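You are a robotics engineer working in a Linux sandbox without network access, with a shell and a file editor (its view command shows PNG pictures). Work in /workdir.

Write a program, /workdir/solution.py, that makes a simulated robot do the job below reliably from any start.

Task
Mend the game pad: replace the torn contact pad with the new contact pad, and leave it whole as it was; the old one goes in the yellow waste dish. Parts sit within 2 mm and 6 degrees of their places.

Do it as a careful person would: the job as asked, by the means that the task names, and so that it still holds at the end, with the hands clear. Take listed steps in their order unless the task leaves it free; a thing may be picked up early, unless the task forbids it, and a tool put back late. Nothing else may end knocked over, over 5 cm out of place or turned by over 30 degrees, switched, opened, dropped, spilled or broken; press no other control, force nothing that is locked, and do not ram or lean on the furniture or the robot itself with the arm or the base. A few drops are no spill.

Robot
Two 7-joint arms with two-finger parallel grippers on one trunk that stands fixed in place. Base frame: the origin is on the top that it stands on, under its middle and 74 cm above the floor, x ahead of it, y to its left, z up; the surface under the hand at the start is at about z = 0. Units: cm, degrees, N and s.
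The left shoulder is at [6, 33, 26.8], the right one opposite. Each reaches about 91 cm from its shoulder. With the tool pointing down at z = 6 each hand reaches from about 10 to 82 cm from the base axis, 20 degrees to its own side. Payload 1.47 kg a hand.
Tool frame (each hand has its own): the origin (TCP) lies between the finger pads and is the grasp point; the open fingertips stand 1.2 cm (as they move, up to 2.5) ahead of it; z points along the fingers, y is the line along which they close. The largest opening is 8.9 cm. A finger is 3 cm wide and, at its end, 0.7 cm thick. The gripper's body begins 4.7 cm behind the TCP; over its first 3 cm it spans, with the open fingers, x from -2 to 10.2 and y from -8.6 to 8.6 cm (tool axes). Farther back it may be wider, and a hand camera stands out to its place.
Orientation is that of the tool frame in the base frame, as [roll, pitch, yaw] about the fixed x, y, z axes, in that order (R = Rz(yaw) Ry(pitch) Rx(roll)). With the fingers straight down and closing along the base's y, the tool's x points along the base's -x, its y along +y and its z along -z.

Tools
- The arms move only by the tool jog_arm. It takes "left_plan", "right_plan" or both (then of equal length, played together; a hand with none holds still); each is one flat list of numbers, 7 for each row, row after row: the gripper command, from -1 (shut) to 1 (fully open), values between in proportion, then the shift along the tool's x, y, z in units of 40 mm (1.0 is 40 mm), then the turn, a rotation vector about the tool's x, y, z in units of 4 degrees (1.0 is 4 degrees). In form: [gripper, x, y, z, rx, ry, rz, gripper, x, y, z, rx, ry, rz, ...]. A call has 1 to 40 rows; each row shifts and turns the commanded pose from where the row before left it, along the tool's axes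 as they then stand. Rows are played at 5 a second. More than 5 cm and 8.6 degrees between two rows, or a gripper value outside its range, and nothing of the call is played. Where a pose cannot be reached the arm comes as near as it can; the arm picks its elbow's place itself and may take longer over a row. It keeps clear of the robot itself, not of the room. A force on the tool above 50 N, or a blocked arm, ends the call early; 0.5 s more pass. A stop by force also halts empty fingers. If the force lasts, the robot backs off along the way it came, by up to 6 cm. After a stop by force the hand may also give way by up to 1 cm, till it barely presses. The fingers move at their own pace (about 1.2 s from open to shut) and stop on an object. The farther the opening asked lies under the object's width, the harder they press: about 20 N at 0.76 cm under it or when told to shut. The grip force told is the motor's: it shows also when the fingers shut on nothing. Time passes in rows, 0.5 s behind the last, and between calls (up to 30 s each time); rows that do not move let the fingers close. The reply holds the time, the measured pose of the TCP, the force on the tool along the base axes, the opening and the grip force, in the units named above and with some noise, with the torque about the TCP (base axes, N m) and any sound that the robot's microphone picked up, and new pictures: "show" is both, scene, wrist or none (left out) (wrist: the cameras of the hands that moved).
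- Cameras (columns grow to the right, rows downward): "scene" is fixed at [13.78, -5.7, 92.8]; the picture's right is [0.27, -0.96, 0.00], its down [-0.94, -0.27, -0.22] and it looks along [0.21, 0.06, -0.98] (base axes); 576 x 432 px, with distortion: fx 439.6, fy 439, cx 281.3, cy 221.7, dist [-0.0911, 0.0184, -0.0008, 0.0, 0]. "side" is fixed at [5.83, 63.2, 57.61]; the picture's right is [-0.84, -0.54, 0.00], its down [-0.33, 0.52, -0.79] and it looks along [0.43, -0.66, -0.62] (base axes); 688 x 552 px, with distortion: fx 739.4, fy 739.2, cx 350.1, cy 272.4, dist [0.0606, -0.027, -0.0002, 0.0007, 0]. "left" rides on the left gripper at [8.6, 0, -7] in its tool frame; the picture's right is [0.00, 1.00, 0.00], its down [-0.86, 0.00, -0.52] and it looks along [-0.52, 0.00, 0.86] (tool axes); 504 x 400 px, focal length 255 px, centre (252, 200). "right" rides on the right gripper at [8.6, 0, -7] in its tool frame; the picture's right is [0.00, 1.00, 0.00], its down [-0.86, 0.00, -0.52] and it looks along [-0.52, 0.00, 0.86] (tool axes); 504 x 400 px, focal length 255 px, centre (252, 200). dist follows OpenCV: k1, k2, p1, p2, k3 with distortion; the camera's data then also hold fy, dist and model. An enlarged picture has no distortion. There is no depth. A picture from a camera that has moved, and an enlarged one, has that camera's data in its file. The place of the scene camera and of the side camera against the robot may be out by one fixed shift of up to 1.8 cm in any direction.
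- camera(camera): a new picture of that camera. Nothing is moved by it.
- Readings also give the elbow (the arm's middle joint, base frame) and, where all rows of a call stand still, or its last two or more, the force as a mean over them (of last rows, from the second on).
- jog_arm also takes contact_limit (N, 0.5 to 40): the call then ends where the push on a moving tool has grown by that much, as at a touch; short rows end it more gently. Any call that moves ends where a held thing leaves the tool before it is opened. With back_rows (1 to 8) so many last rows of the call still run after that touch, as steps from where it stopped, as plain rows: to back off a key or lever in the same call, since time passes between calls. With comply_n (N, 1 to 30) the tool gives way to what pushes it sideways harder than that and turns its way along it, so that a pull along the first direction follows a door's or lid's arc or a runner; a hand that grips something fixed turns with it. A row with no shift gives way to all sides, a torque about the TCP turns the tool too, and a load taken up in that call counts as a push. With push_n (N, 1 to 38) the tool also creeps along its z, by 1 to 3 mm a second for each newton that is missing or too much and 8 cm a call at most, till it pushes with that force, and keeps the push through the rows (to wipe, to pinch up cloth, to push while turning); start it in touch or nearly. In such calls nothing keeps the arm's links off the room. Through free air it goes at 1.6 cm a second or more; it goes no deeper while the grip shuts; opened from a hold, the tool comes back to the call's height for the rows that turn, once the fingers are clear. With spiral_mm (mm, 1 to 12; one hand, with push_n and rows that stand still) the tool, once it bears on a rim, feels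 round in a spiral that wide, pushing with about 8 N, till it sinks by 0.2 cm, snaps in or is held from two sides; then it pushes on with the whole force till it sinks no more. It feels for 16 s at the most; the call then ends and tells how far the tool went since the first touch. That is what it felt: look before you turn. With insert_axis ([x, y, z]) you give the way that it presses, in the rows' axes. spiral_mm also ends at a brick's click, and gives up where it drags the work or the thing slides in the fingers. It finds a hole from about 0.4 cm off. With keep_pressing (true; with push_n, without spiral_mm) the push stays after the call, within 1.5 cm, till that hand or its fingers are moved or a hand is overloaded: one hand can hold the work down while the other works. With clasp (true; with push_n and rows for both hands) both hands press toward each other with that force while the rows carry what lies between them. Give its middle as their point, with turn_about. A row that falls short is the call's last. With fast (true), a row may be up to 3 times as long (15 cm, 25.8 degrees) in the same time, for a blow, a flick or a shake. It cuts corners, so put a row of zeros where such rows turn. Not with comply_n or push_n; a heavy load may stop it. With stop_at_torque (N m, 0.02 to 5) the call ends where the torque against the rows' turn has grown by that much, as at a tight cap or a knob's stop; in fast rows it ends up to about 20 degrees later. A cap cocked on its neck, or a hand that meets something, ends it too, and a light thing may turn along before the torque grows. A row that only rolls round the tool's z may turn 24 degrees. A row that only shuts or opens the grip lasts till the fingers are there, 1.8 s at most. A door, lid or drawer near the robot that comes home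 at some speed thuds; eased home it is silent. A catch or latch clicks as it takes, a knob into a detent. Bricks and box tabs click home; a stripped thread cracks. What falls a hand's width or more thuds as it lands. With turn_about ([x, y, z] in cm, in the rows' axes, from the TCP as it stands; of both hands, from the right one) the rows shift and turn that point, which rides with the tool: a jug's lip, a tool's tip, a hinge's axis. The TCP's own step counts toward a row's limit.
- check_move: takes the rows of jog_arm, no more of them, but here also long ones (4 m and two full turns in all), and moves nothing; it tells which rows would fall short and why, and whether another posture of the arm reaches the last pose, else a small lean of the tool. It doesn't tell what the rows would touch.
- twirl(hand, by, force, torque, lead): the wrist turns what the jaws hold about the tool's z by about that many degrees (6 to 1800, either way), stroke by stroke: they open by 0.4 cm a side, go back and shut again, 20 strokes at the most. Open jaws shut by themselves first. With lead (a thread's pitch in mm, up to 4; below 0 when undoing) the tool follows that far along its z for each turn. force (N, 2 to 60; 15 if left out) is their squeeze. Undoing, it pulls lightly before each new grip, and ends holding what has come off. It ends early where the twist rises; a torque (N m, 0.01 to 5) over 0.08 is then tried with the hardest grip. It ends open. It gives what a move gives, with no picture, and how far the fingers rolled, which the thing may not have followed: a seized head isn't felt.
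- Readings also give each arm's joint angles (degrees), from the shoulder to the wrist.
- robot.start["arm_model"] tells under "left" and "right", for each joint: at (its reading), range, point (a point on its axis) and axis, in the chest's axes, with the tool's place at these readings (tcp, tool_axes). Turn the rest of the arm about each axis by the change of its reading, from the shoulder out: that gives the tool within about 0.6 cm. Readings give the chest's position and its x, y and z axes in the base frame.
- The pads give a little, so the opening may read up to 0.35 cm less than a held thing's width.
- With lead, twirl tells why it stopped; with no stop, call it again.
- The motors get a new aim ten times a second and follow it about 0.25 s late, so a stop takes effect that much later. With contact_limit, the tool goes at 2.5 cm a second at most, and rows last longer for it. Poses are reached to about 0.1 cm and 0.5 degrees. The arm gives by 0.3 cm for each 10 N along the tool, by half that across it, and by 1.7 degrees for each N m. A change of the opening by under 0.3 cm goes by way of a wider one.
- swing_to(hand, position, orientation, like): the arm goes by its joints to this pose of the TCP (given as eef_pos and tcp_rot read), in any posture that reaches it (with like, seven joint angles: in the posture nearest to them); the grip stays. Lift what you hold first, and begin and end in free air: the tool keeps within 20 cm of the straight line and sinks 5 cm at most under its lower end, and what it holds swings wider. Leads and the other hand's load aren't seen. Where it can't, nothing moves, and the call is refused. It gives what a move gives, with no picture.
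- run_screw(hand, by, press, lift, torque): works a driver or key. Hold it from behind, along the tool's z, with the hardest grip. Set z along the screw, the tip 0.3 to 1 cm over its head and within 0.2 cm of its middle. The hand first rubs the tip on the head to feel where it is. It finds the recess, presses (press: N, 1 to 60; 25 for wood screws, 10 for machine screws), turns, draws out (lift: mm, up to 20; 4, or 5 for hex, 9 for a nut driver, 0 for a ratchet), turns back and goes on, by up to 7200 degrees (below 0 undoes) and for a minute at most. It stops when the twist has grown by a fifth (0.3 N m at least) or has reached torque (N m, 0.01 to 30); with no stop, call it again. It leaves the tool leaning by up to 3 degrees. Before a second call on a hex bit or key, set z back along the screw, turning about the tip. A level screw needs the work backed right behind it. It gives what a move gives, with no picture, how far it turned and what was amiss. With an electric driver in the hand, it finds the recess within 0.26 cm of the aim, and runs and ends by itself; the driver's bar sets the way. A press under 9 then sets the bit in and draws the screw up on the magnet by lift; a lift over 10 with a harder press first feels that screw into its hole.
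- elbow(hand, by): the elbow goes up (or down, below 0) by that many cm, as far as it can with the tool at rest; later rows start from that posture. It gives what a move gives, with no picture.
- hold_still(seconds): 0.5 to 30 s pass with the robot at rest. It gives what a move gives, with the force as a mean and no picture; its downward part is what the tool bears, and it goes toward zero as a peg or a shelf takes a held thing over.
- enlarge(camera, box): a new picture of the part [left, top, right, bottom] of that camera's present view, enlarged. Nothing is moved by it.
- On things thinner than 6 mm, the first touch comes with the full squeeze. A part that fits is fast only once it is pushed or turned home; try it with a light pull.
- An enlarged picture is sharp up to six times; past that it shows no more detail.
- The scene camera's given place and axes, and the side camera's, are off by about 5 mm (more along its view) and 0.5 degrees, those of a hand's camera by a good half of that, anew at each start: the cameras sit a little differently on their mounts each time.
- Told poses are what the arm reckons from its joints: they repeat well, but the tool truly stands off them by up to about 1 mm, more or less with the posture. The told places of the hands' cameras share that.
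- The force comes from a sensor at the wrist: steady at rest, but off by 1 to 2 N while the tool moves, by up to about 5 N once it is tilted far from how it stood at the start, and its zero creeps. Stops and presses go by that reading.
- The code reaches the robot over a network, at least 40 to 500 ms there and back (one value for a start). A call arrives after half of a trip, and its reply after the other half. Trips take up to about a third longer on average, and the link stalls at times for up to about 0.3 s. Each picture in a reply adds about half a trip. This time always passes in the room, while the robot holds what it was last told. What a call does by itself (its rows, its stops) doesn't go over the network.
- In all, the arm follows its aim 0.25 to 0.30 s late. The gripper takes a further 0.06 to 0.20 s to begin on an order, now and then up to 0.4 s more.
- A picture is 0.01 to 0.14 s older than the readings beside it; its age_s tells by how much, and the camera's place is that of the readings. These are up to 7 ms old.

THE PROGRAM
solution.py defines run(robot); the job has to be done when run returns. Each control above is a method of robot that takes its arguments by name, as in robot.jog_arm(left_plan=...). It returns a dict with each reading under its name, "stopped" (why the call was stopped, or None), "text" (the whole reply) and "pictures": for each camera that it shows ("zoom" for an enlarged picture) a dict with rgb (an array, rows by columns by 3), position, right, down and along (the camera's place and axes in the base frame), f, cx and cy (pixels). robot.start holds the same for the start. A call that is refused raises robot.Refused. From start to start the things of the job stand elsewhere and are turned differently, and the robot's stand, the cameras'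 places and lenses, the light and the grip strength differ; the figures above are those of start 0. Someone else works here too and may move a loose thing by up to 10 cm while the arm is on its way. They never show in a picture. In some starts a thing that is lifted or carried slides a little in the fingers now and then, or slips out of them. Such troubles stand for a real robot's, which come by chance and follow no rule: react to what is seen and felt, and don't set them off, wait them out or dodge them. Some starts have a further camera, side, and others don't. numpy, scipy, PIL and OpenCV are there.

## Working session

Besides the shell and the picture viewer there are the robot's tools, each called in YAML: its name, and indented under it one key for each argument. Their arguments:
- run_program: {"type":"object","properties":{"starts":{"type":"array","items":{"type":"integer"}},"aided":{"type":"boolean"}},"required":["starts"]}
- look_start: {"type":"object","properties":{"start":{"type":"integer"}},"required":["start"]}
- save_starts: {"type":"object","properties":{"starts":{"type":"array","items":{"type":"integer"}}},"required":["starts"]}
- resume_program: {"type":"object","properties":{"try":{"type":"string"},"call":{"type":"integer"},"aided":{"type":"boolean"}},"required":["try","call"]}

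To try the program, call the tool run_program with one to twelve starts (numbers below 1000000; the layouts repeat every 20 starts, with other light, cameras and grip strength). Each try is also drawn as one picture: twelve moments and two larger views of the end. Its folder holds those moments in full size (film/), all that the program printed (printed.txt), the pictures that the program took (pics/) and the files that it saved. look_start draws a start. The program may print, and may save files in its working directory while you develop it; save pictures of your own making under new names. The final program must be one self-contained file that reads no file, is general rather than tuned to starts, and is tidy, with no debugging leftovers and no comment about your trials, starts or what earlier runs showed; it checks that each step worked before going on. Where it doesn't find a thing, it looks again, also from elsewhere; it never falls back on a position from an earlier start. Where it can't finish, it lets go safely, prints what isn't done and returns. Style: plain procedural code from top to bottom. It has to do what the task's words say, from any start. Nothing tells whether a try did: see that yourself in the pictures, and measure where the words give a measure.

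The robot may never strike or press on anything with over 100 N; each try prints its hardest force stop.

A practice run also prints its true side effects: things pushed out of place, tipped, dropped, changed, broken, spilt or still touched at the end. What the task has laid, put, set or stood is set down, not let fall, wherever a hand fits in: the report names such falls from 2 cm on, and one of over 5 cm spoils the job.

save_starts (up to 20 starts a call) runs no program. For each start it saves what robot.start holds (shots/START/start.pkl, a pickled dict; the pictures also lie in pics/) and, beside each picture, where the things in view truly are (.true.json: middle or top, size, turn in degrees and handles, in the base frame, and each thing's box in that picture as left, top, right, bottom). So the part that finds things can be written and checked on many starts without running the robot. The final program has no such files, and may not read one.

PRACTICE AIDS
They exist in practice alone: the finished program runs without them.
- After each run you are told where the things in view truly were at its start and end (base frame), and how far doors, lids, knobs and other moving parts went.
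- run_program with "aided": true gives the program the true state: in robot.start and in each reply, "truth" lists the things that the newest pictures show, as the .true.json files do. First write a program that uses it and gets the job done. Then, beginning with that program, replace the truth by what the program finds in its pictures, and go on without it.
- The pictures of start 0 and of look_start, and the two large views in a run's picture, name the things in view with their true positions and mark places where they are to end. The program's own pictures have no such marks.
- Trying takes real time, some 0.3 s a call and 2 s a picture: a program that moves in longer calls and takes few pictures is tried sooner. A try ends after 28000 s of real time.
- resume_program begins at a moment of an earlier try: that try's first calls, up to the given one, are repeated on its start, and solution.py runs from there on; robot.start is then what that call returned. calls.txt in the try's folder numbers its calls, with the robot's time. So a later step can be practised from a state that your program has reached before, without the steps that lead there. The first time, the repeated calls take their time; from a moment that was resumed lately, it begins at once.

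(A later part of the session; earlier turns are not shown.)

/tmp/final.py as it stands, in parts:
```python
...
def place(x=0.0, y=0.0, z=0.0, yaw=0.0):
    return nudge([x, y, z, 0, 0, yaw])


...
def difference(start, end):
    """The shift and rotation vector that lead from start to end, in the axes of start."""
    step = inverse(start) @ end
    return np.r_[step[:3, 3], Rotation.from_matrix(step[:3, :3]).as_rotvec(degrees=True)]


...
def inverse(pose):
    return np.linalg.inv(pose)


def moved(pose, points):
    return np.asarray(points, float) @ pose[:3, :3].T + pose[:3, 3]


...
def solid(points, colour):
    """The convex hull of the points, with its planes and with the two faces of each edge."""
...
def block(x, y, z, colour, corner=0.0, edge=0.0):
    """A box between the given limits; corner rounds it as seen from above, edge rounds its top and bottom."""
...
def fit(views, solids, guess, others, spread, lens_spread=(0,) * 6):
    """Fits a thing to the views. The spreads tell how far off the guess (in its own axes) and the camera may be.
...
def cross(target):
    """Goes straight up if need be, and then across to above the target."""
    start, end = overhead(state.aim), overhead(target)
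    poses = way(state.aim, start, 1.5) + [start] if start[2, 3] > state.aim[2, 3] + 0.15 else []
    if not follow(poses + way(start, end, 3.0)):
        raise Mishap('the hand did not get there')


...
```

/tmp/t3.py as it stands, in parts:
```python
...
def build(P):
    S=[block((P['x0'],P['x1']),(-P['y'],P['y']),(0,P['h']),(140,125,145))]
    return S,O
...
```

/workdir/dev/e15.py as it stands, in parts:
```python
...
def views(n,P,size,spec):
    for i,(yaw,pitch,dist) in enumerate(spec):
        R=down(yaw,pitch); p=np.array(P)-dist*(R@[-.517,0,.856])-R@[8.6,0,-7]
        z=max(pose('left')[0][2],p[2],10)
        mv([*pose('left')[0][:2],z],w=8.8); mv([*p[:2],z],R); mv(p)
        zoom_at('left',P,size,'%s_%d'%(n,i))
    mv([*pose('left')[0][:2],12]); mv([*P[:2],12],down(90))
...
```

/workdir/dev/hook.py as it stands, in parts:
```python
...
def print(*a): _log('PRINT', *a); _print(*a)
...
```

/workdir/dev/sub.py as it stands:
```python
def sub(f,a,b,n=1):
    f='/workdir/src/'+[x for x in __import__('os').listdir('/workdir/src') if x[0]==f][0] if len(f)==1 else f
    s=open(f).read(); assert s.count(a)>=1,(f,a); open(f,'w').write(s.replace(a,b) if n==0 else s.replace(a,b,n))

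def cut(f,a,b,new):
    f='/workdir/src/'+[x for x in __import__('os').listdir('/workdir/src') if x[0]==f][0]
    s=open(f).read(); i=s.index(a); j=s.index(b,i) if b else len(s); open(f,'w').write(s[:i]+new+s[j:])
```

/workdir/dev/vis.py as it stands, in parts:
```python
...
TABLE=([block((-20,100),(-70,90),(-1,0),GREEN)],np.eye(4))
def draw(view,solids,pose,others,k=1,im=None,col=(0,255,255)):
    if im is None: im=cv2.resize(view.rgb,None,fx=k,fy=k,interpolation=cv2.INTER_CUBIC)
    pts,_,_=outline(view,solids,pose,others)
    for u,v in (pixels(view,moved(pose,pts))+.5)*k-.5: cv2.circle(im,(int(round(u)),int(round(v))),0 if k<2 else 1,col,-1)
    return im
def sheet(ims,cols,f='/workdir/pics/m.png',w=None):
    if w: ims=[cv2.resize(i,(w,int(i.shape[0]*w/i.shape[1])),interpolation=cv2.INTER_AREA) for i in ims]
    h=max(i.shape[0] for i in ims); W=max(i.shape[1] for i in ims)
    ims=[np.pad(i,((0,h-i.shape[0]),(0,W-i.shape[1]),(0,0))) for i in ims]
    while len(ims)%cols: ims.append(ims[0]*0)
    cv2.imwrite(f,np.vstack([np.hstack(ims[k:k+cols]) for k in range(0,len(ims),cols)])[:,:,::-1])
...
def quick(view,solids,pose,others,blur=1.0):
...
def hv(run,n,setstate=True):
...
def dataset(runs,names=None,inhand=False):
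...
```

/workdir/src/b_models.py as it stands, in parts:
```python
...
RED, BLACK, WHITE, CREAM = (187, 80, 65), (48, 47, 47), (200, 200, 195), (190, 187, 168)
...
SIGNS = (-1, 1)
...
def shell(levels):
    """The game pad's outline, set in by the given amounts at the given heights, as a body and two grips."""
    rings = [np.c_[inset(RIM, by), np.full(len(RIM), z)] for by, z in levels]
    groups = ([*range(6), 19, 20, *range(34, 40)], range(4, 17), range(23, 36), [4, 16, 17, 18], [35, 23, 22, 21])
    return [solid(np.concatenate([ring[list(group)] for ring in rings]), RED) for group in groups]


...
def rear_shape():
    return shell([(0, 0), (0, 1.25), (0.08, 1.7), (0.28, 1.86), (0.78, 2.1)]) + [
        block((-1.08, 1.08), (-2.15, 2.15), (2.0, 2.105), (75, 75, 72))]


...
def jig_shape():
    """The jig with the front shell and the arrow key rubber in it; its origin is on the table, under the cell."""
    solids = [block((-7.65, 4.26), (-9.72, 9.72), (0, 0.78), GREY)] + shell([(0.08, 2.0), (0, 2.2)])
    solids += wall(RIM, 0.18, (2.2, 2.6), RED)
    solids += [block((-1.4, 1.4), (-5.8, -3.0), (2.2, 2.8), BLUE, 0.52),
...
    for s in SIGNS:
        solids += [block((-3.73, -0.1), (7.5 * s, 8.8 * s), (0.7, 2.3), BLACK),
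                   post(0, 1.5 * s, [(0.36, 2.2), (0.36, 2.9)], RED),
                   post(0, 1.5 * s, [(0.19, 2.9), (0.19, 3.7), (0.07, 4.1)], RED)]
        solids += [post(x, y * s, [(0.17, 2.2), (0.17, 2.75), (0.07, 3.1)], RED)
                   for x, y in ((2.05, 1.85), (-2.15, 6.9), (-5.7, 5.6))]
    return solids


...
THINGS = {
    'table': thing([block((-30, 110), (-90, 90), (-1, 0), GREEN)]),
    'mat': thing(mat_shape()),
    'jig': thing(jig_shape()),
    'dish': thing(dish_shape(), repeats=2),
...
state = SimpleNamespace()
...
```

```bash
cd /workdir && cat >> dev/vis.py <<'E'
UP=np.array([0,.5172,-.8559]); FW=np.cross([1,0,0],UP)
def normalised(d,fix=None):
    """views in the thing's own frame, lens folded in"""
    L=d.lens if fix is None else d.lens@fix; out=[]
    for v in d.views:
        w=SimpleNamespace(**vars(v)); w.camera=inverse(d.pose)@v.camera@L; w.tool=inverse(d.pose)@v.tool; w.others=[(s,inverse(d.pose)@p) for s,p in d.others]; out.append(w)
    return out
def mtune(build,P,D,fix=None,free=None,rounds=((2,.04),(1.3,.02),(1.3,.01)),sp=(.1,.1,0,0,0,1)):
    P=dict(P); free=free or list(P)
    for blur,st in rounds:
        S=build(P); sh=[]
        for d in D:
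            state.lens=d.lens if fix is None else d.lens@fix
            d.pose,s=fit(d.views,S,d.pose,d.others,sp); sh.append(s)
        W=sum([normalised(d,fix) for d in D],[]); state.lens=np.eye(4)
        def score(P):
            S=build(P); return np.mean([quick(w,S,np.eye(4),w.others,blur).mean() for w in W])
        best=score(P)
        for k in free:
            for sg in (1,-1):
                ok=False
                for i in range(6):
                    Q=dict(P); Q[k]=round(P[k]+sg*st*(.15 if k[0]=='s' else 1),4)
                    try: s=score(Q)
                    except Exception: break
                    if s>best+1e-4: P,best,ok=Q,s,True
                    else: break
                if ok: break
        print('share %.2f score %.3f'%(np.mean(sh),best),{k:round(P[k],3) for k in free},flush=True)
    return P,W
E
cat > /tmp/t.py <<'E'
exec(open('/workdir/dev/vis.py').read())
v=hv('021_start0',41); v2=hv('021_start0',2)
for t in v.truth+v2.truth+hv('021_start0',20).truth: print(t['name'],t.get('size'),t.get('foot_top_z'))
fix=place(*(0.19*UP-.02*FW))
D=dataset(['021_start[0146]','021_start17'],['closed'])
for d in D: d.lens=hv(d.run,d.n+1).p['lens']; d.views=d.views[1:]; d.others=[TABLE]
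print(len(D))
R0=RIM.copy()
keys=[solid(moved(THINGS[n].seat,p.corners),p.colour) for n in ('left key','right key') for p in THINGS[n].solids]
def closed(P):
    global RIM
    RIM=(R0+[P['dx'],0])*[P['sx'],P['sy']]
    S=shell([(P['i0'],P['z0']),(0,P['z1']),(0,P['z2']),(0.08,P['z3']),(.28,P['z4']),(.78,P['z5'])])+[block((P['l0'],P['l1']),(-P['ly'],P['ly']),(4.4,P['z5']+.005),(75,75,72))]
    return keys+S+[block((P['x0'],P['x1']),(-P['y'],P['y']),(0,P['h']),GREY)]+[block((P['b0'],P['b1']),(7.5*s,P['by']*s),(P['h'],P['bh']),BLACK) for s in SIGNS]
P=dict(z5=4.8,z4=4.6,z3=4.4,z2=3.95,z1=2.3,z0=2.1,i0=.08,sx=1,sy=1,dx=0,l0=-1.08,l1=1.08,ly=2.15,x0=-7.65,x1=4.26,y=9.72,h=.9,b0=-3.73,b1=-.1,by=8.8,bh=2.45)
P,W=mtune(closed,P,D,fix,rounds=((2,.06),(1.5,.04),(1.3,.02)),sp=(.02,.02,0,0,0,.1))
sheet([draw(v,closed(P),np.eye(4),v.others,1) for v in W[:3]],3,w=640)
E
time python /tmp/t.py
```

```text
new contact pad [2.8, 2.8, 0.6] [0.0, 0.6]
game pad board [11.0, 3.6, 0.4] [2.9, 3.3]
game pad front shell [15.0, 8.7, 2.4] [1.8, 4.1]
inner frame [10.8, 3.6, 0.7] [3.1, 3.7]
rumble motor [1.6, 3.7, 1.5] [0.0, 1.5]
rumble motor [1.6, 3.7, 1.5] [0.0, 1.5]
shoulder key [2.4, 2.3, 1.8] [0.0, 1.8]
shoulder key [2.4, 2.3, 1.8] [0.0, 1.8]
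pouch cell [2.6, 3.2, 0.8] [0.0, 0.8]
game pad rear shell [15.0, 8.7, 2.1] [0.4, 2.5]
torn contact pad [2.8, 2.8, 0.6] [2.2, 2.8]
yellow waste dish [10.0, 8.0] None
waste dish [11.0, 9.0, 2.4] [0.0, 2.4]
parts mat [19.0, 30.0, 1.2] [0.0, 1.2]
game pad leaflet [42.0, 19.3, 26.5] [0.0, 26.5]
new contact pad [2.8, 2.8, 0.6] [0.0, 0.6]
game pad front shell [15.0, 8.7, 2.4] [1.8, 4.1]
shoulder key [2.4, 2.3, 1.8] [2.2, 4.0]
shoulder key [2.4, 2.3, 1.8] [2.2, 4.0]
game pad rear shell [15.0, 8.7, 2.1] [2.6, 4.7]
yellow waste dish [10.0, 8.0] None
waste dish [11.0, 9.0, 2.4] [0.0, 2.4]
game pad leaflet [42.0, 19.3, 26.5] [0.0, 26.5]
parts mat [19.0, 30.0, 1.2] [0.0, 1.2]
new contact pad [2.8, 2.8, 0.6] [0.0, 0.6]
game pad board [11.0, 3.6, 0.4] [2.9, 3.3]
game pad front shell [15.0, 8.7, 2.4] [1.8, 4.1]
inner frame [10.8, 3.6, 0.7] [3.1, 3.7]
shoulder key [2.4, 2.3, 1.8] [2.2, 4.0]
shoulder key [2.4, 2.3, 1.8] [2.2, 4.0]
pouch cell [2.6, 3.2, 0.8] [0.0, 0.8]
game pad rear shell [15.0, 8.7, 2.1] [0.4, 2.5]
torn contact pad [2.8, 2.8, 0.6] [2.2, 2.8]
yellow waste dish [10.0, 8.0] None
parts mat [19.0, 30.0, 1.2] [0.0, 1.2]
game pad leaflet [42.0, 19.3, 26.5] [0.0, 26.5]
waste dish [11.0, 9.0, 2.4] [0.0, 2.4]
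7
share 0.84 score 0.413 {'z5': 4.74, 'z4': 4.66, 'z3': 4.52, 'z2': 3.95, 'z1': 2.36, 'z0': 2.1, 'i0': 0.08, 'sx': 1, 'sy': 1.009, 'dx': 0, 'l0': -1.08, 'l1': 1.08, 'ly': 2.15, 'x0': -7.65, 'x1': 4.32, 'y': 9.78, 'h': 0.9, 'b0': -3.73, 'b1': -0.1, 'by': 8.92, 'bh': 2.45}
share 0.86 score 0.404 {'z5': 4.7, 'z4': 4.66, 'z3': 4.52, 'z2': 4.03, 'z1': 2.36, 'z0': 2.1, 'i0': 0.08, 'sx': 1, 'sy': 1.003, 'dx': 0, 'l0': -1.04, 'l1': 1.08, 'ly': 2.19, 'x0': -7.65, 'x1': 4.28, 'y': 9.74, 'h': 0.9, 'b0': -3.73, 'b1': -0.1, 'by': 8.88, 'bh': 2.45}
share 0.88 score 0.396 {'z5': 4.72, 'z4': 4.64, 'z3': 4.52, 'z2': 4.01, 'z1': 2.36, 'z0': 2.1, 'i0': 0.08, 'sx': 1, 'sy': 1.003, 'dx': 0, 'l0': -1.04, 'l1': 1.08, 'ly': 2.19, 'x0': -7.65, 'x1': 4.28, 'y': 9.74, 'h': 0.9, 'b0': -3.73, 'b1': -0.1, 'by': 8.88, 'bh': 2.45}
real	0m17.671s
user	0m20.055s
sys	0m0.260s
```

```bash
cd /workdir && cat > /tmp/e.py <<'E'
exec(open('/workdir/dev/sub.py').read())
sub('b','''shell([(0, 0), (0, 1.25), (0.08, 1.7), (0.28, 1.86), (0.78, 2.1)]) + [
        block((-1.08, 1.08), (-2.15, 2.15), (2.0, 2.105), (75, 75, 72))]''','''shell([(0, 0), (0, 1.41), (0.08, 1.9), (0.28, 2.03), (0.78, 2.11)]) + [
        block((-1.05, 1.08), (-2.19, 2.19), (2.0, 2.115), (75, 75, 72))]''')
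sub('b','block((-7.65, 4.26), (-9.72, 9.72), (0, 0.78), GREY)] + shell([(0.08, 2.0), (0, 2.2)])','block((-7.65, 4.28), (-9.74, 9.74), (0, 0.92), GREY)] + shell([(0.08, 2.0), (0, 2.2)])')
sub('b','(7.5 * s, 8.8 * s), (0.7, 2.3), BLACK)','(7.5 * s, 8.88 * s), (0.7, 2.45), BLACK)')
E
python /tmp/e.py; cat > /tmp/t.py <<'E'
exec(open('/workdir/dev/vis.py').read())
fix=place(*(0.19*UP-.02*FW))
D=dataset(['020','021'],['closed']); D=[d for d in D if d.n==4]
for d in D: d.lens=hv(d.run,d.n+1).p['lens']; d.others=[TABLE]
rest=[s for s in THINGS['jig'].solids if not (tuple(s.colour) in (GREY,BLACK))]+[solid(moved(THINGS[n].seat,p.corners),p.colour) for n in ('rear shell','left key','right key') for p in THINGS[n].solids]
def closed(P): return rest+[block((P['x0'],P['x1']),(-P['y'],P['y']),(0,P['h']),GREY)]+[block((P['b0'],P['b1']),(7.5*s,P['by']*s),(.7,P['bh']),BLACK) for s in SIGNS]
for h,bh in ((.8,2.3),(.9,2.45),(1.0,2.6)):
    P=dict(x0=-7.65,x1=4.28,y=9.74,h=h,b0=-3.73,b1=-.1,by=8.88,bh=bh)
    P,W=mtune(closed,P,D,fix,free=['x0','x1','y','b0','b1','by'],rounds=((1.3,.04),(1.3,.02)),sp=(.02,.02,0,0,0,.1))
    out=[]
    for d in D:
        state.lens=np.eye(4)
        p,s=fit(d.views,closed(P),d.pose,[TABLE],(0.6, 0.6, 0, 0, 0, 3), (0.3, 0.3, 0.5, 0.3, 0.3, 0.3))
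        p,s=fit(d.views,closed(P),p,[TABLE],(0.1, 0.1, 0, 0, 0, 1), (0.1, 0.1, 0.1, 0.2, 0.2, 0.2)); dl=difference(d.lens,state.lens)
        out.append([s,dl[:3]@UP,dl[:3]@FW,dl[0],dl[3],*(p[:2,3]-np.round(p[:2,3]))])
    print(h,np.mean(out,0).round(3),np.std(out,0).round(3))
E
time python /tmp/t.py
```

```text
share 0.78 score 0.352 {'x0': -7.65, 'x1': 4.28, 'y': 9.74, 'b0': -3.69, 'b1': -0.1, 'by': 8.92}
share 0.78 score 0.353 {'x0': -7.65, 'x1': 4.26, 'y': 9.76, 'b0': -3.69, 'b1': -0.12, 'by': 8.94}
0.8 [ 0.807  0.186 -0.004  0.011  0.114 -0.026 -0.008] [0.02  0.006 0.011 0.012 0.027 0.031 0.034]
share 0.80 score 0.361 {'x0': -7.65, 'x1': 4.28, 'y': 9.74, 'b0': -3.73, 'b1': -0.06, 'by': 8.88}
share 0.80 score 0.362 {'x0': -7.65, 'x1': 4.28, 'y': 9.76, 'b0': -3.73, 'b1': -0.06, 'by': 8.88}
0.9 [ 0.81   0.217 -0.005  0.015  0.125 -0.03  -0.001] [0.021 0.008 0.012 0.012 0.033 0.029 0.037]
share 0.79 score 0.361 {'x0': -7.65, 'x1': 4.28, 'y': 9.7, 'b0': -3.69, 'b1': -0.1, 'by': 8.88}
share 0.79 score 0.362 {'x0': -7.65, 'x1': 4.28, 'y': 9.74, 'b0': -3.67, 'b1': -0.1, 'by': 8.88}
1.0 [ 0.799  0.229  0.012  0.007  0.136 -0.028  0.004] [0.015 0.01  0.01  0.015 0.028 0.032 0.032]
real	0m42.394s
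user	0m57.860s
sys	0m0.747s
```

```bash
cd /workdir && ls && ls src dev && wc -l src/* && cat src/a_head.py src/b_models.py
```

```text
__pycache__
dev
pics
runs
shots
solution.py
src
start0
dev:
build.sh
e1.py
e10.py
e11.py
e12.py
e13.py
e14.py
e15.py
e16.py
e2.py
e3.py
e4.py
e5.py
e6.py
e7.py
e8.py
e9.py
hook.py
inhand.py
kin.py
lib.py
mk.sh
mont.py
off.py
places.py
pp.py
sub.py
sum.py
vis.py

src:
a_head.py
b_models.py
c_see.py
d_move.py
e_find.py
f_work.py
  153 src/a_head.py
  171 src/b_models.py
  196 src/c_see.py
  111 src/d_move.py
  160 src/e_find.py
  305 src/f_work.py
 1096 total
"""Mend the game pad: take it apart, swap the torn contact pad for the new one, and put it together again.

The left arm does the work and its hand camera does the seeing. Every thing is described by a few
convex solids, whose edges are fitted to the pictures and which also tell where the fingers have room.
Lengths are in cm, angles in degrees, forces in N. Poses are 4 x 4 matrices in the base frame.
"""
import itertools
import re
from types import SimpleNamespace

import cv2
import numpy as np
from scipy import ndimage
from scipy.spatial import ConvexHull
from scipy.spatial.transform import Rotation


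# ---------------------------------------------------------------------------------------------- poses

def place(x=0.0, y=0.0, z=0.0, yaw=0.0):
    return nudge([x, y, z, 0, 0, yaw])


def nudge(step):
    """The pose given by a shift and a rotation vector."""
    pose = np.eye(4)
    pose[:3, :3] = Rotation.from_rotvec(step[3:6], degrees=True).as_matrix()
    pose[:3, 3] = step[:3]
    return pose


def raised(pose, by):
    return place(z=by) @ pose


def difference(start, end):
    """The shift and rotation vector that lead from start to end, in the axes of start."""
    step = inverse(start) @ end
    return np.r_[step[:3, 3], Rotation.from_matrix(step[:3, :3]).as_rotvec(degrees=True)]


def near(one, other, shift, turn):
    step = difference(one, other)
    return np.linalg.norm(step[:3]) < shift and np.linalg.norm(step[3:]) < turn


def inverse(pose):
    return np.linalg.inv(pose)


def moved(pose, points):
    return np.asarray(points, float) @ pose[:3, :3].T + pose[:3, 3]


def unit(vectors):
    return vectors / (np.linalg.norm(vectors, axis=-1, keepdims=True) + 1e-9)


def yaw_of(pose):
    return np.degrees(np.arctan2(-pose[0, 1], pose[1, 1]))


def tilt_of(pose):
    return np.degrees(np.arccos(np.clip(pose[2, 2], -1, 1)))


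# --------------------------------------------------------------------------------------------- solids

def solid(points, colour):
    """The convex hull of the points, with its planes and with the two faces of each edge."""
    points = np.array(points, float)
    hull = ConvexHull(points)
    face = np.repeat(np.arange(len(hull.simplices)), 3)
    other = hull.neighbors.ravel()
    ends = hull.simplices[:, [[1, 2], [0, 2], [0, 1]]].reshape(-1, 2)
    normals = hull.equations[:, :3]
    real = (face < other) & (np.sum(normals[face] * normals[other], 1) < 0.9999)
    corners = points[hull.vertices]
    centre = (corners.min(0) + corners.max(0)) / 2
    return SimpleNamespace(
        planes=np.unique(hull.equations.round(5), axis=0), corners=corners, centre=centre,
        radius=np.linalg.norm(corners - centre, axis=1).max(), edges=points[ends[real]],
        sides=np.stack([normals[face[real]], normals[other[real]]], 1), colour=np.array(colour, float))


def block(x, y, z, colour, corner=0.0, edge=0.0):
    """A box between the given limits; corner rounds it as seen from above, edge rounds its top and bottom."""
    low, high = np.sort([x, y, z]).T
    corner = max(corner, edge)
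    core = (high - low) / 2 - [corner, corner, edge]
    arc = np.radians([0, 30, 60, 90])
    octant = [core + [(corner - edge + edge * np.cos(b)) * np.cos(a),
                      (corner - edge + edge * np.cos(b)) * np.sin(a), edge * np.sin(b)] for a in arc for b in arc]
    signs = np.array([[i, j, k] for i in (-1, 1) for j in (-1, 1) for k in (-1, 1)])
    return solid((signs[:, None] * octant).reshape(-1, 3) + (low + high) / 2, colour)


def post(x, y, rings, colour):
    """A round solid through rings of (radius, height)."""
    angles = np.radians(np.arange(0, 360, 22.5))
    return solid([[x + r * np.cos(a), y + r * np.sin(a), z] for r, z in rings for a in angles], colour)


def wall(outline, thickness, z, colour):
    """Solids along the inside of a closed outline that runs counter-clockwise."""
    outer = np.array(outline, float)
    inner = inset(outer, thickness)
    return [solid([[*p, h] for p in (outer[i - 1], outer[i], inner[i - 1], inner[i]) for h in z], colour)
            for i in range(len(outer))]


def inset(outline, by):
    along = unit(np.roll(outline, -1, 0) - outline)
    normal = unit(along + np.roll(along, 1, 0)) @ [[0, 1], [-1, 0]]
    return outline + by * normal / np.sum(normal * (along @ [[0, 1], [-1, 0]]), 1, keepdims=True)


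def corners_of(solids):
    return np.concatenate([piece.corners for piece in solids])


def cast(things, origin, rays):
    """Follows unit rays to the first of the (solids, pose) things: depth, its index, colour and normal."""
    depth, owner = np.full(len(rays), 1e6), np.full(len(rays), -1)
    colour, normal = np.zeros((len(rays), 3)), np.zeros((len(rays), 3))
    for index, (solids, pose) in enumerate(things):
        offset = pose[:3, 3] - origin
        size = max(piece.radius + np.linalg.norm(piece.centre) for piece in solids)
        toward = np.flatnonzero(offset @ offset - (rays @ offset) ** 2 < size ** 2)
        start, ways = moved(inverse(pose), origin), rays[toward] @ pose[:3, :3]
        for piece in solids if len(toward) else ():
            offset = piece.centre - start
            close = offset @ offset - (ways @ offset) ** 2 < piece.radius ** 2
            if not close.any():
                continue
            slope = ways[close] @ piece.planes[:, :3].T + 1e-12
            reach = -(piece.planes[:, :3] @ start + piece.planes[:, 3]) / slope
            entries = np.where(slope < 0, reach, -np.inf)
            entry, which = entries.max(1), toward[close]
            hit = (entry > 0) & (entry < np.where(slope > 0, reach, np.inf).min(1)) & (entry < depth[which])
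            which = which[hit]
            depth[which], owner[which], colour[which] = entry[hit], index, piece.colour
            normal[which] = piece.planes[entries[hit].argmax(1), :3] @ pose[:3, :3].T
    return depth, owner, colour, normal


def tops(things, points):
    """The height of the things under each point, and the index of the thing there."""
    above = np.array([30, 0, 2e4])
    rays = np.c_[points[:, :2], np.zeros(len(points))] - above
    rays /= np.linalg.norm(rays, axis=1, keepdims=True)
    depth, owner, _, _ = cast(things, above, rays)
    return above[2] + depth * rays[:, 2], owner

# --------------------------------------------------------------------------------------------- shapes
# Each part has its origin on its underside, with x away from the robot and y along the game pad.

RED, BLACK, WHITE, CREAM = (187, 80, 65), (48, 47, 47), (200, 200, 195), (190, 187, 168)
GREEN, GREY, YELLOW, METAL = (112, 138, 118), (130, 132, 141), (185, 148, 40), (185, 185, 180)
BLUE, KHAKI, COPPER = (60, 115, 175), (168, 152, 70), (175, 105, 50)

HALF_RIM = np.array([(-2.5, 2.41), (-2.64, 2.8), (-3.0, 3.15), (-3.54, 3.43), (-4.4, 3.78), (-5.17, 4.2),
                     (-5.74, 4.76), (-6.09, 5.31), (-6.19, 5.8), (-6.09, 6.29), (-5.74, 6.88), (-5.1, 7.25),
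                     (-4.3, 7.42), (-3.4, 7.5), (-2.0, 7.48), (-0.19, 7.36), (1.35, 7.2), (1.97, 7.03),
                     (2.35, 6.71), (2.5, 6.26)])
RIM = np.r_[HALF_RIM[::-1], HALF_RIM * [1, -1]]
SIGNS = (-1, 1)
RAILS = (1.2, -5.15)


def shell(levels):
    """The game pad's outline, set in by the given amounts at the given heights, as a body and two grips."""
    rings = [np.c_[inset(RIM, by), np.full(len(RIM), z)] for by, z in levels]
    groups = ([*range(6), 19, 20, *range(34, 40)], range(4, 17), range(23, 36), [4, 16, 17, 18], [35, 23, 22, 21])
    return [solid(np.concatenate([ring[list(group)] for ring in rings]), RED) for group in groups]


def pad_shape(colour):
    dots = [post(x, y, [(0.235, 0.5), (0.235, 0.61)], BLACK) for x, y in ((0.8, 0), (-0.8, 0), (0, 0.8), (0, -0.8))]
    return [block((-1.4, 1.4), (-1.4, 1.4), (0, 0.6), colour, 0.52, 0.1)] + dots


def rear_shape():
    return shell([(0, 0), (0, 1.41), (0.08, 1.9), (0.28, 2.03), (0.78, 2.11)]) + [
        block((-1.05, 1.08), (-2.19, 2.19), (2.0, 2.115), (75, 75, 72))]


def cell_shape():
    return [block((-1.4, 1.4), (-1.29, 1.29), (0.01, 0.79), METAL, edge=0.15)] + [
        block((1.32 * s, 1.6 * s), (-1.3, 1.3), (0, 0.8), YELLOW, edge=0.09) for s in SIGNS]


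def key_shape():
    return [block((0.47, 1.17), (-1.19, 1.19), (0, 1.75), BLACK, edge=0.15),
            block((0.1, 0.55), (-0.7, 0.7), (0.5, 1.74), BLACK),
            block((-0.23, 0.12), (-0.7, 0.7), (0, 1.74), BLACK),
            block((-1.12, -0.2), (-0.7, 0.7), (1.37, 1.58), (80, 80, 84))]


def motor_shape():
    return [block((-0.95, 1.0), (-0.79, 0.79), (0, 1.19), METAL, edge=0.25),
            block((-1.0, -0.8), (-0.8, 0.8), (0, 1.2), YELLOW, edge=0.08),
            block((0.41, 0.98), (-0.49, 0.49), (1.1, 1.37), BLACK),
            block((0.38, 2.68), (-0.5, 0.5), (1.35, 1.5), COPPER)]


def frame_shape():
    solids = [block((-1.8, 1.8), (-5.4, 5.4), (0.34, 0.5), CREAM)]
    for s in SIGNS:
        solids += [block((1.66 * s, 1.8 * s), (-0.5, 0.5), (0.4, 0.68), CREAM),
                   post(0, 1.5 * s, [(0.26, 0), (0.26, 0.505)], (60, 65, 55))]
        solids += [block((1.4 * t, 1.7 * t), (5.0 * s, 5.3 * s), (0, 0.4), CREAM) for t in SIGNS]
    return solids


def board_shape():
    return [block((-1.8, 1.8), (-5.5, 5.5), (0, 0.16), (55, 100, 58)),
            block((1.1, 1.8), (-0.45, 0.45), (0.1, 0.4), METAL),
            block((-1.25, -0.75), (-4.0, -2.8), (0.1, 0.4), WHITE),
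            block((-0.85, 0.05), (2.75, 3.65), (0.1, 0.3), BLACK)]


def jig_shape():
    """The jig with the front shell and the arrow key rubber in it; its origin is on the table, under the cell."""
    solids = [block((-7.65, 4.28), (-9.74, 9.74), (0, 0.92), GREY)] + shell([(0.08, 2.0), (0, 2.2)])
    solids += wall(RIM, 0.18, (2.2, 2.6), RED)
    solids += [block((-1.4, 1.4), (-5.8, -3.0), (2.2, 2.8), BLUE, 0.52),
               block((-2.0, 2.0), (-1.8, 1.8), (0.7, 2.0), BLACK)]
    for s in SIGNS:
        solids += [block((-3.73, -0.1), (7.5 * s, 8.88 * s), (0.7, 2.45), BLACK),
                   post(0, 1.5 * s, [(0.36, 2.2), (0.36, 2.9)], RED),
                   post(0, 1.5 * s, [(0.19, 2.9), (0.19, 3.7), (0.07, 4.1)], RED)]
        solids += [post(x, y * s, [(0.17, 2.2), (0.17, 2.75), (0.07, 3.1)], RED)
                   for x, y in ((2.05, 1.85), (-2.15, 6.9), (-5.7, 5.6))]
    return solids


def mat_shape():
    return [block((-14.93, 14.93), (-9.43, 9.43), (0, 0.4), GREY, 0.9)] + [
        block((x - 1, x + 1), (-y, y), (0.3, 1.2), GREY) for x, y in zip(RAILS, (4, 4.2))]


def dish_shape():
    turns = np.radians(np.add.outer([0, 90, 180, 270], [0, 30, 60, 90]).ravel())
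    corners = np.repeat([(4.48, 3.48), (-4.48, 3.48), (-4.48, -3.48), (4.48, -3.48)], 4, 0)
    rim = corners + np.c_[np.cos(turns), np.sin(turns)]
    return wall(rim, 0.4, (0.35, 2.3), YELLOW) + [block((-5.2, 5.2), (-4.2, 4.2), (0, 0.4), YELLOW, 0.7)]


def tip(opening):
    """How far the fingertips stand ahead of the TCP."""
    return np.sqrt(5.5 ** 2 - (0.8935 - opening / 2) ** 2) - 3.004


def finger_shape(opening):
    """What hides the view: both fingers and their links in the tool frame, with a margin."""
    end, inner = tip(opening) + 0.1, opening / 2
    solids = []
    for s in SIGNS:
        solids += [block((-1.65, 1.65), (s * (inner - 0.08), s * (inner + 0.8)), (end - 4.4, end), BLACK),
                   block((-0.9, 0.9), (s * inner, s * (inner + 1.5)), (end - 4.4, end - 0.85), BLACK),
                   solid([(x * 1.7, s * y, z) for x in SIGNS for y, z in (
                       (inner + 0.5, end - 3.6), (inner + 2.0, end - 3.6), (1.0, -4.7), (7.5, -4.7))], BLACK)]
    return solids + [block((-2, 3.7), (-8.6, 8.6), (-5.5, -4.7), WHITE)]


def hand_points(opening):
    """Points on the underside of the fingers and of the gripper's body, in the tool frame."""
    end, inner = tip(opening), opening / 2
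    patches = [((-1.5, 1.5, 21), (inner + 0.06, inner + 0.7, 6), end),
               ((-0.8, 0.8, 7), (inner + 0.7, inner + 1.45, 4), end - 0.85),
               ((-1.5, 1.5, 5), (inner + 0.7, inner + 2.3, 3), end - 3.0),
               ((-2, 11, 8), (0, 8.6, 6), -4.7)]
    return np.array([(x, s * y, z) for xs, ys, z in patches for x in np.linspace(*xs) for y in np.linspace(*ys)
                     for s in SIGNS])


def thing(solids, seat=(0, 0, 0), aside=(0, 0), repeats=1, snaps=False, grips=()):
    """The seat and the wished place aside are given in the jig's frame; repeats counts the yaws that look alike."""
    return SimpleNamespace(solids=solids, seat=place(*seat), aside=aside, repeats=repeats, snaps=snaps, grips=grips)


def grip_at(x, z, heading, width, opening, slides=(0, -0.6, 0.6, -1.2, 1.2)):
    """Where the fingertips go in the part's frame, and by how much they may be shifted along the part."""
    return SimpleNamespace(x=x, z=z, heading=heading, width=width, opening=opening, slides=slides)


SHORT, LONG = (0, -0.6, 0.6), (0, -1.2, 1.2, -2.5, 2.5, -4, 4)
PAD_GRIPS = [grip_at(0, 0.25, 90, 2.8, 3.15)]
KEY_GRIPS = [grip_at(1.9, 0.5, 0, 2.4, 3.1, (0, -0.6, -1.2, -2.0))]
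MOTOR_GRIPS = [grip_at(0, 0.5, 0, 1.6, 2.4)]
THINGS = {
    'table': thing([block((-30, 110), (-90, 90), (-1, 0), GREEN)]),
    'mat': thing(mat_shape()),
    'jig': thing(jig_shape()),
    'dish': thing(dish_shape(), repeats=2),
    'rear shell': thing(rear_shape(), (0, 0, 2.6), (11.5, 23.5), 1, True, [grip_at(0, 0.6, 90, 5.0, 6.5, SHORT)]),
    'cell': thing(cell_shape(), (0, 0, 3.6), (11, 0), 2, True,
                  [grip_at(0, 0.25, 90, 3.2, 4.0), grip_at(0, 0.25, 0, 2.6, 3.4)]),
    'left key': thing(key_shape(), (2.1, 3.8, 2.2), (7.5, 6.5), 1, True, KEY_GRIPS),
    'right key': thing(key_shape(), (2.1, -3.8, 2.2), (7.5, -6.5), 1, True, KEY_GRIPS),
    'left motor': thing(motor_shape(), (-4.1, 5.3, 2.2), (12, 10), 1, True, MOTOR_GRIPS),
    'right motor': thing(motor_shape(), (-4.1, -5.3, 2.2), (-12, -10), 1, True, MOTOR_GRIPS),
    'frame': thing(frame_shape(), (0, 0, 3.06), (-13.5, 0), 2, True, [grip_at(0, 0.09, 90, 3.6, 4.3, LONG)]),
    'board': thing(board_shape(), (0, 0, 2.9), (0, 16), 1, False,
                   [grip_at(0, -0.22, 90, 3.6, 4.3, LONG), grip_at(1.45, 0.17, 90, 0.7, 1.3, SHORT)]),
    'torn pad': thing(pad_shape(KHAKI), (0, 4.4, 2.2), (0, -16), 4, False, PAD_GRIPS),
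    'new pad': thing(pad_shape(WHITE), (0, 4.4, 2.2), (8, 10), 4, False, PAD_GRIPS),
}
COVERING = ['rear shell', 'cell', 'left key', 'right key', 'left motor', 'right motor', 'frame', 'board']

state = SimpleNamespace()


class Trouble(Exception):
    """The job cannot be finished."""


class Mishap(Exception):
    """A step went wrong and can be tried again."""


def scene(*without):
    return [(THINGS[name].solids, pose) for name, pose in state.poses.items() if name not in without]
```

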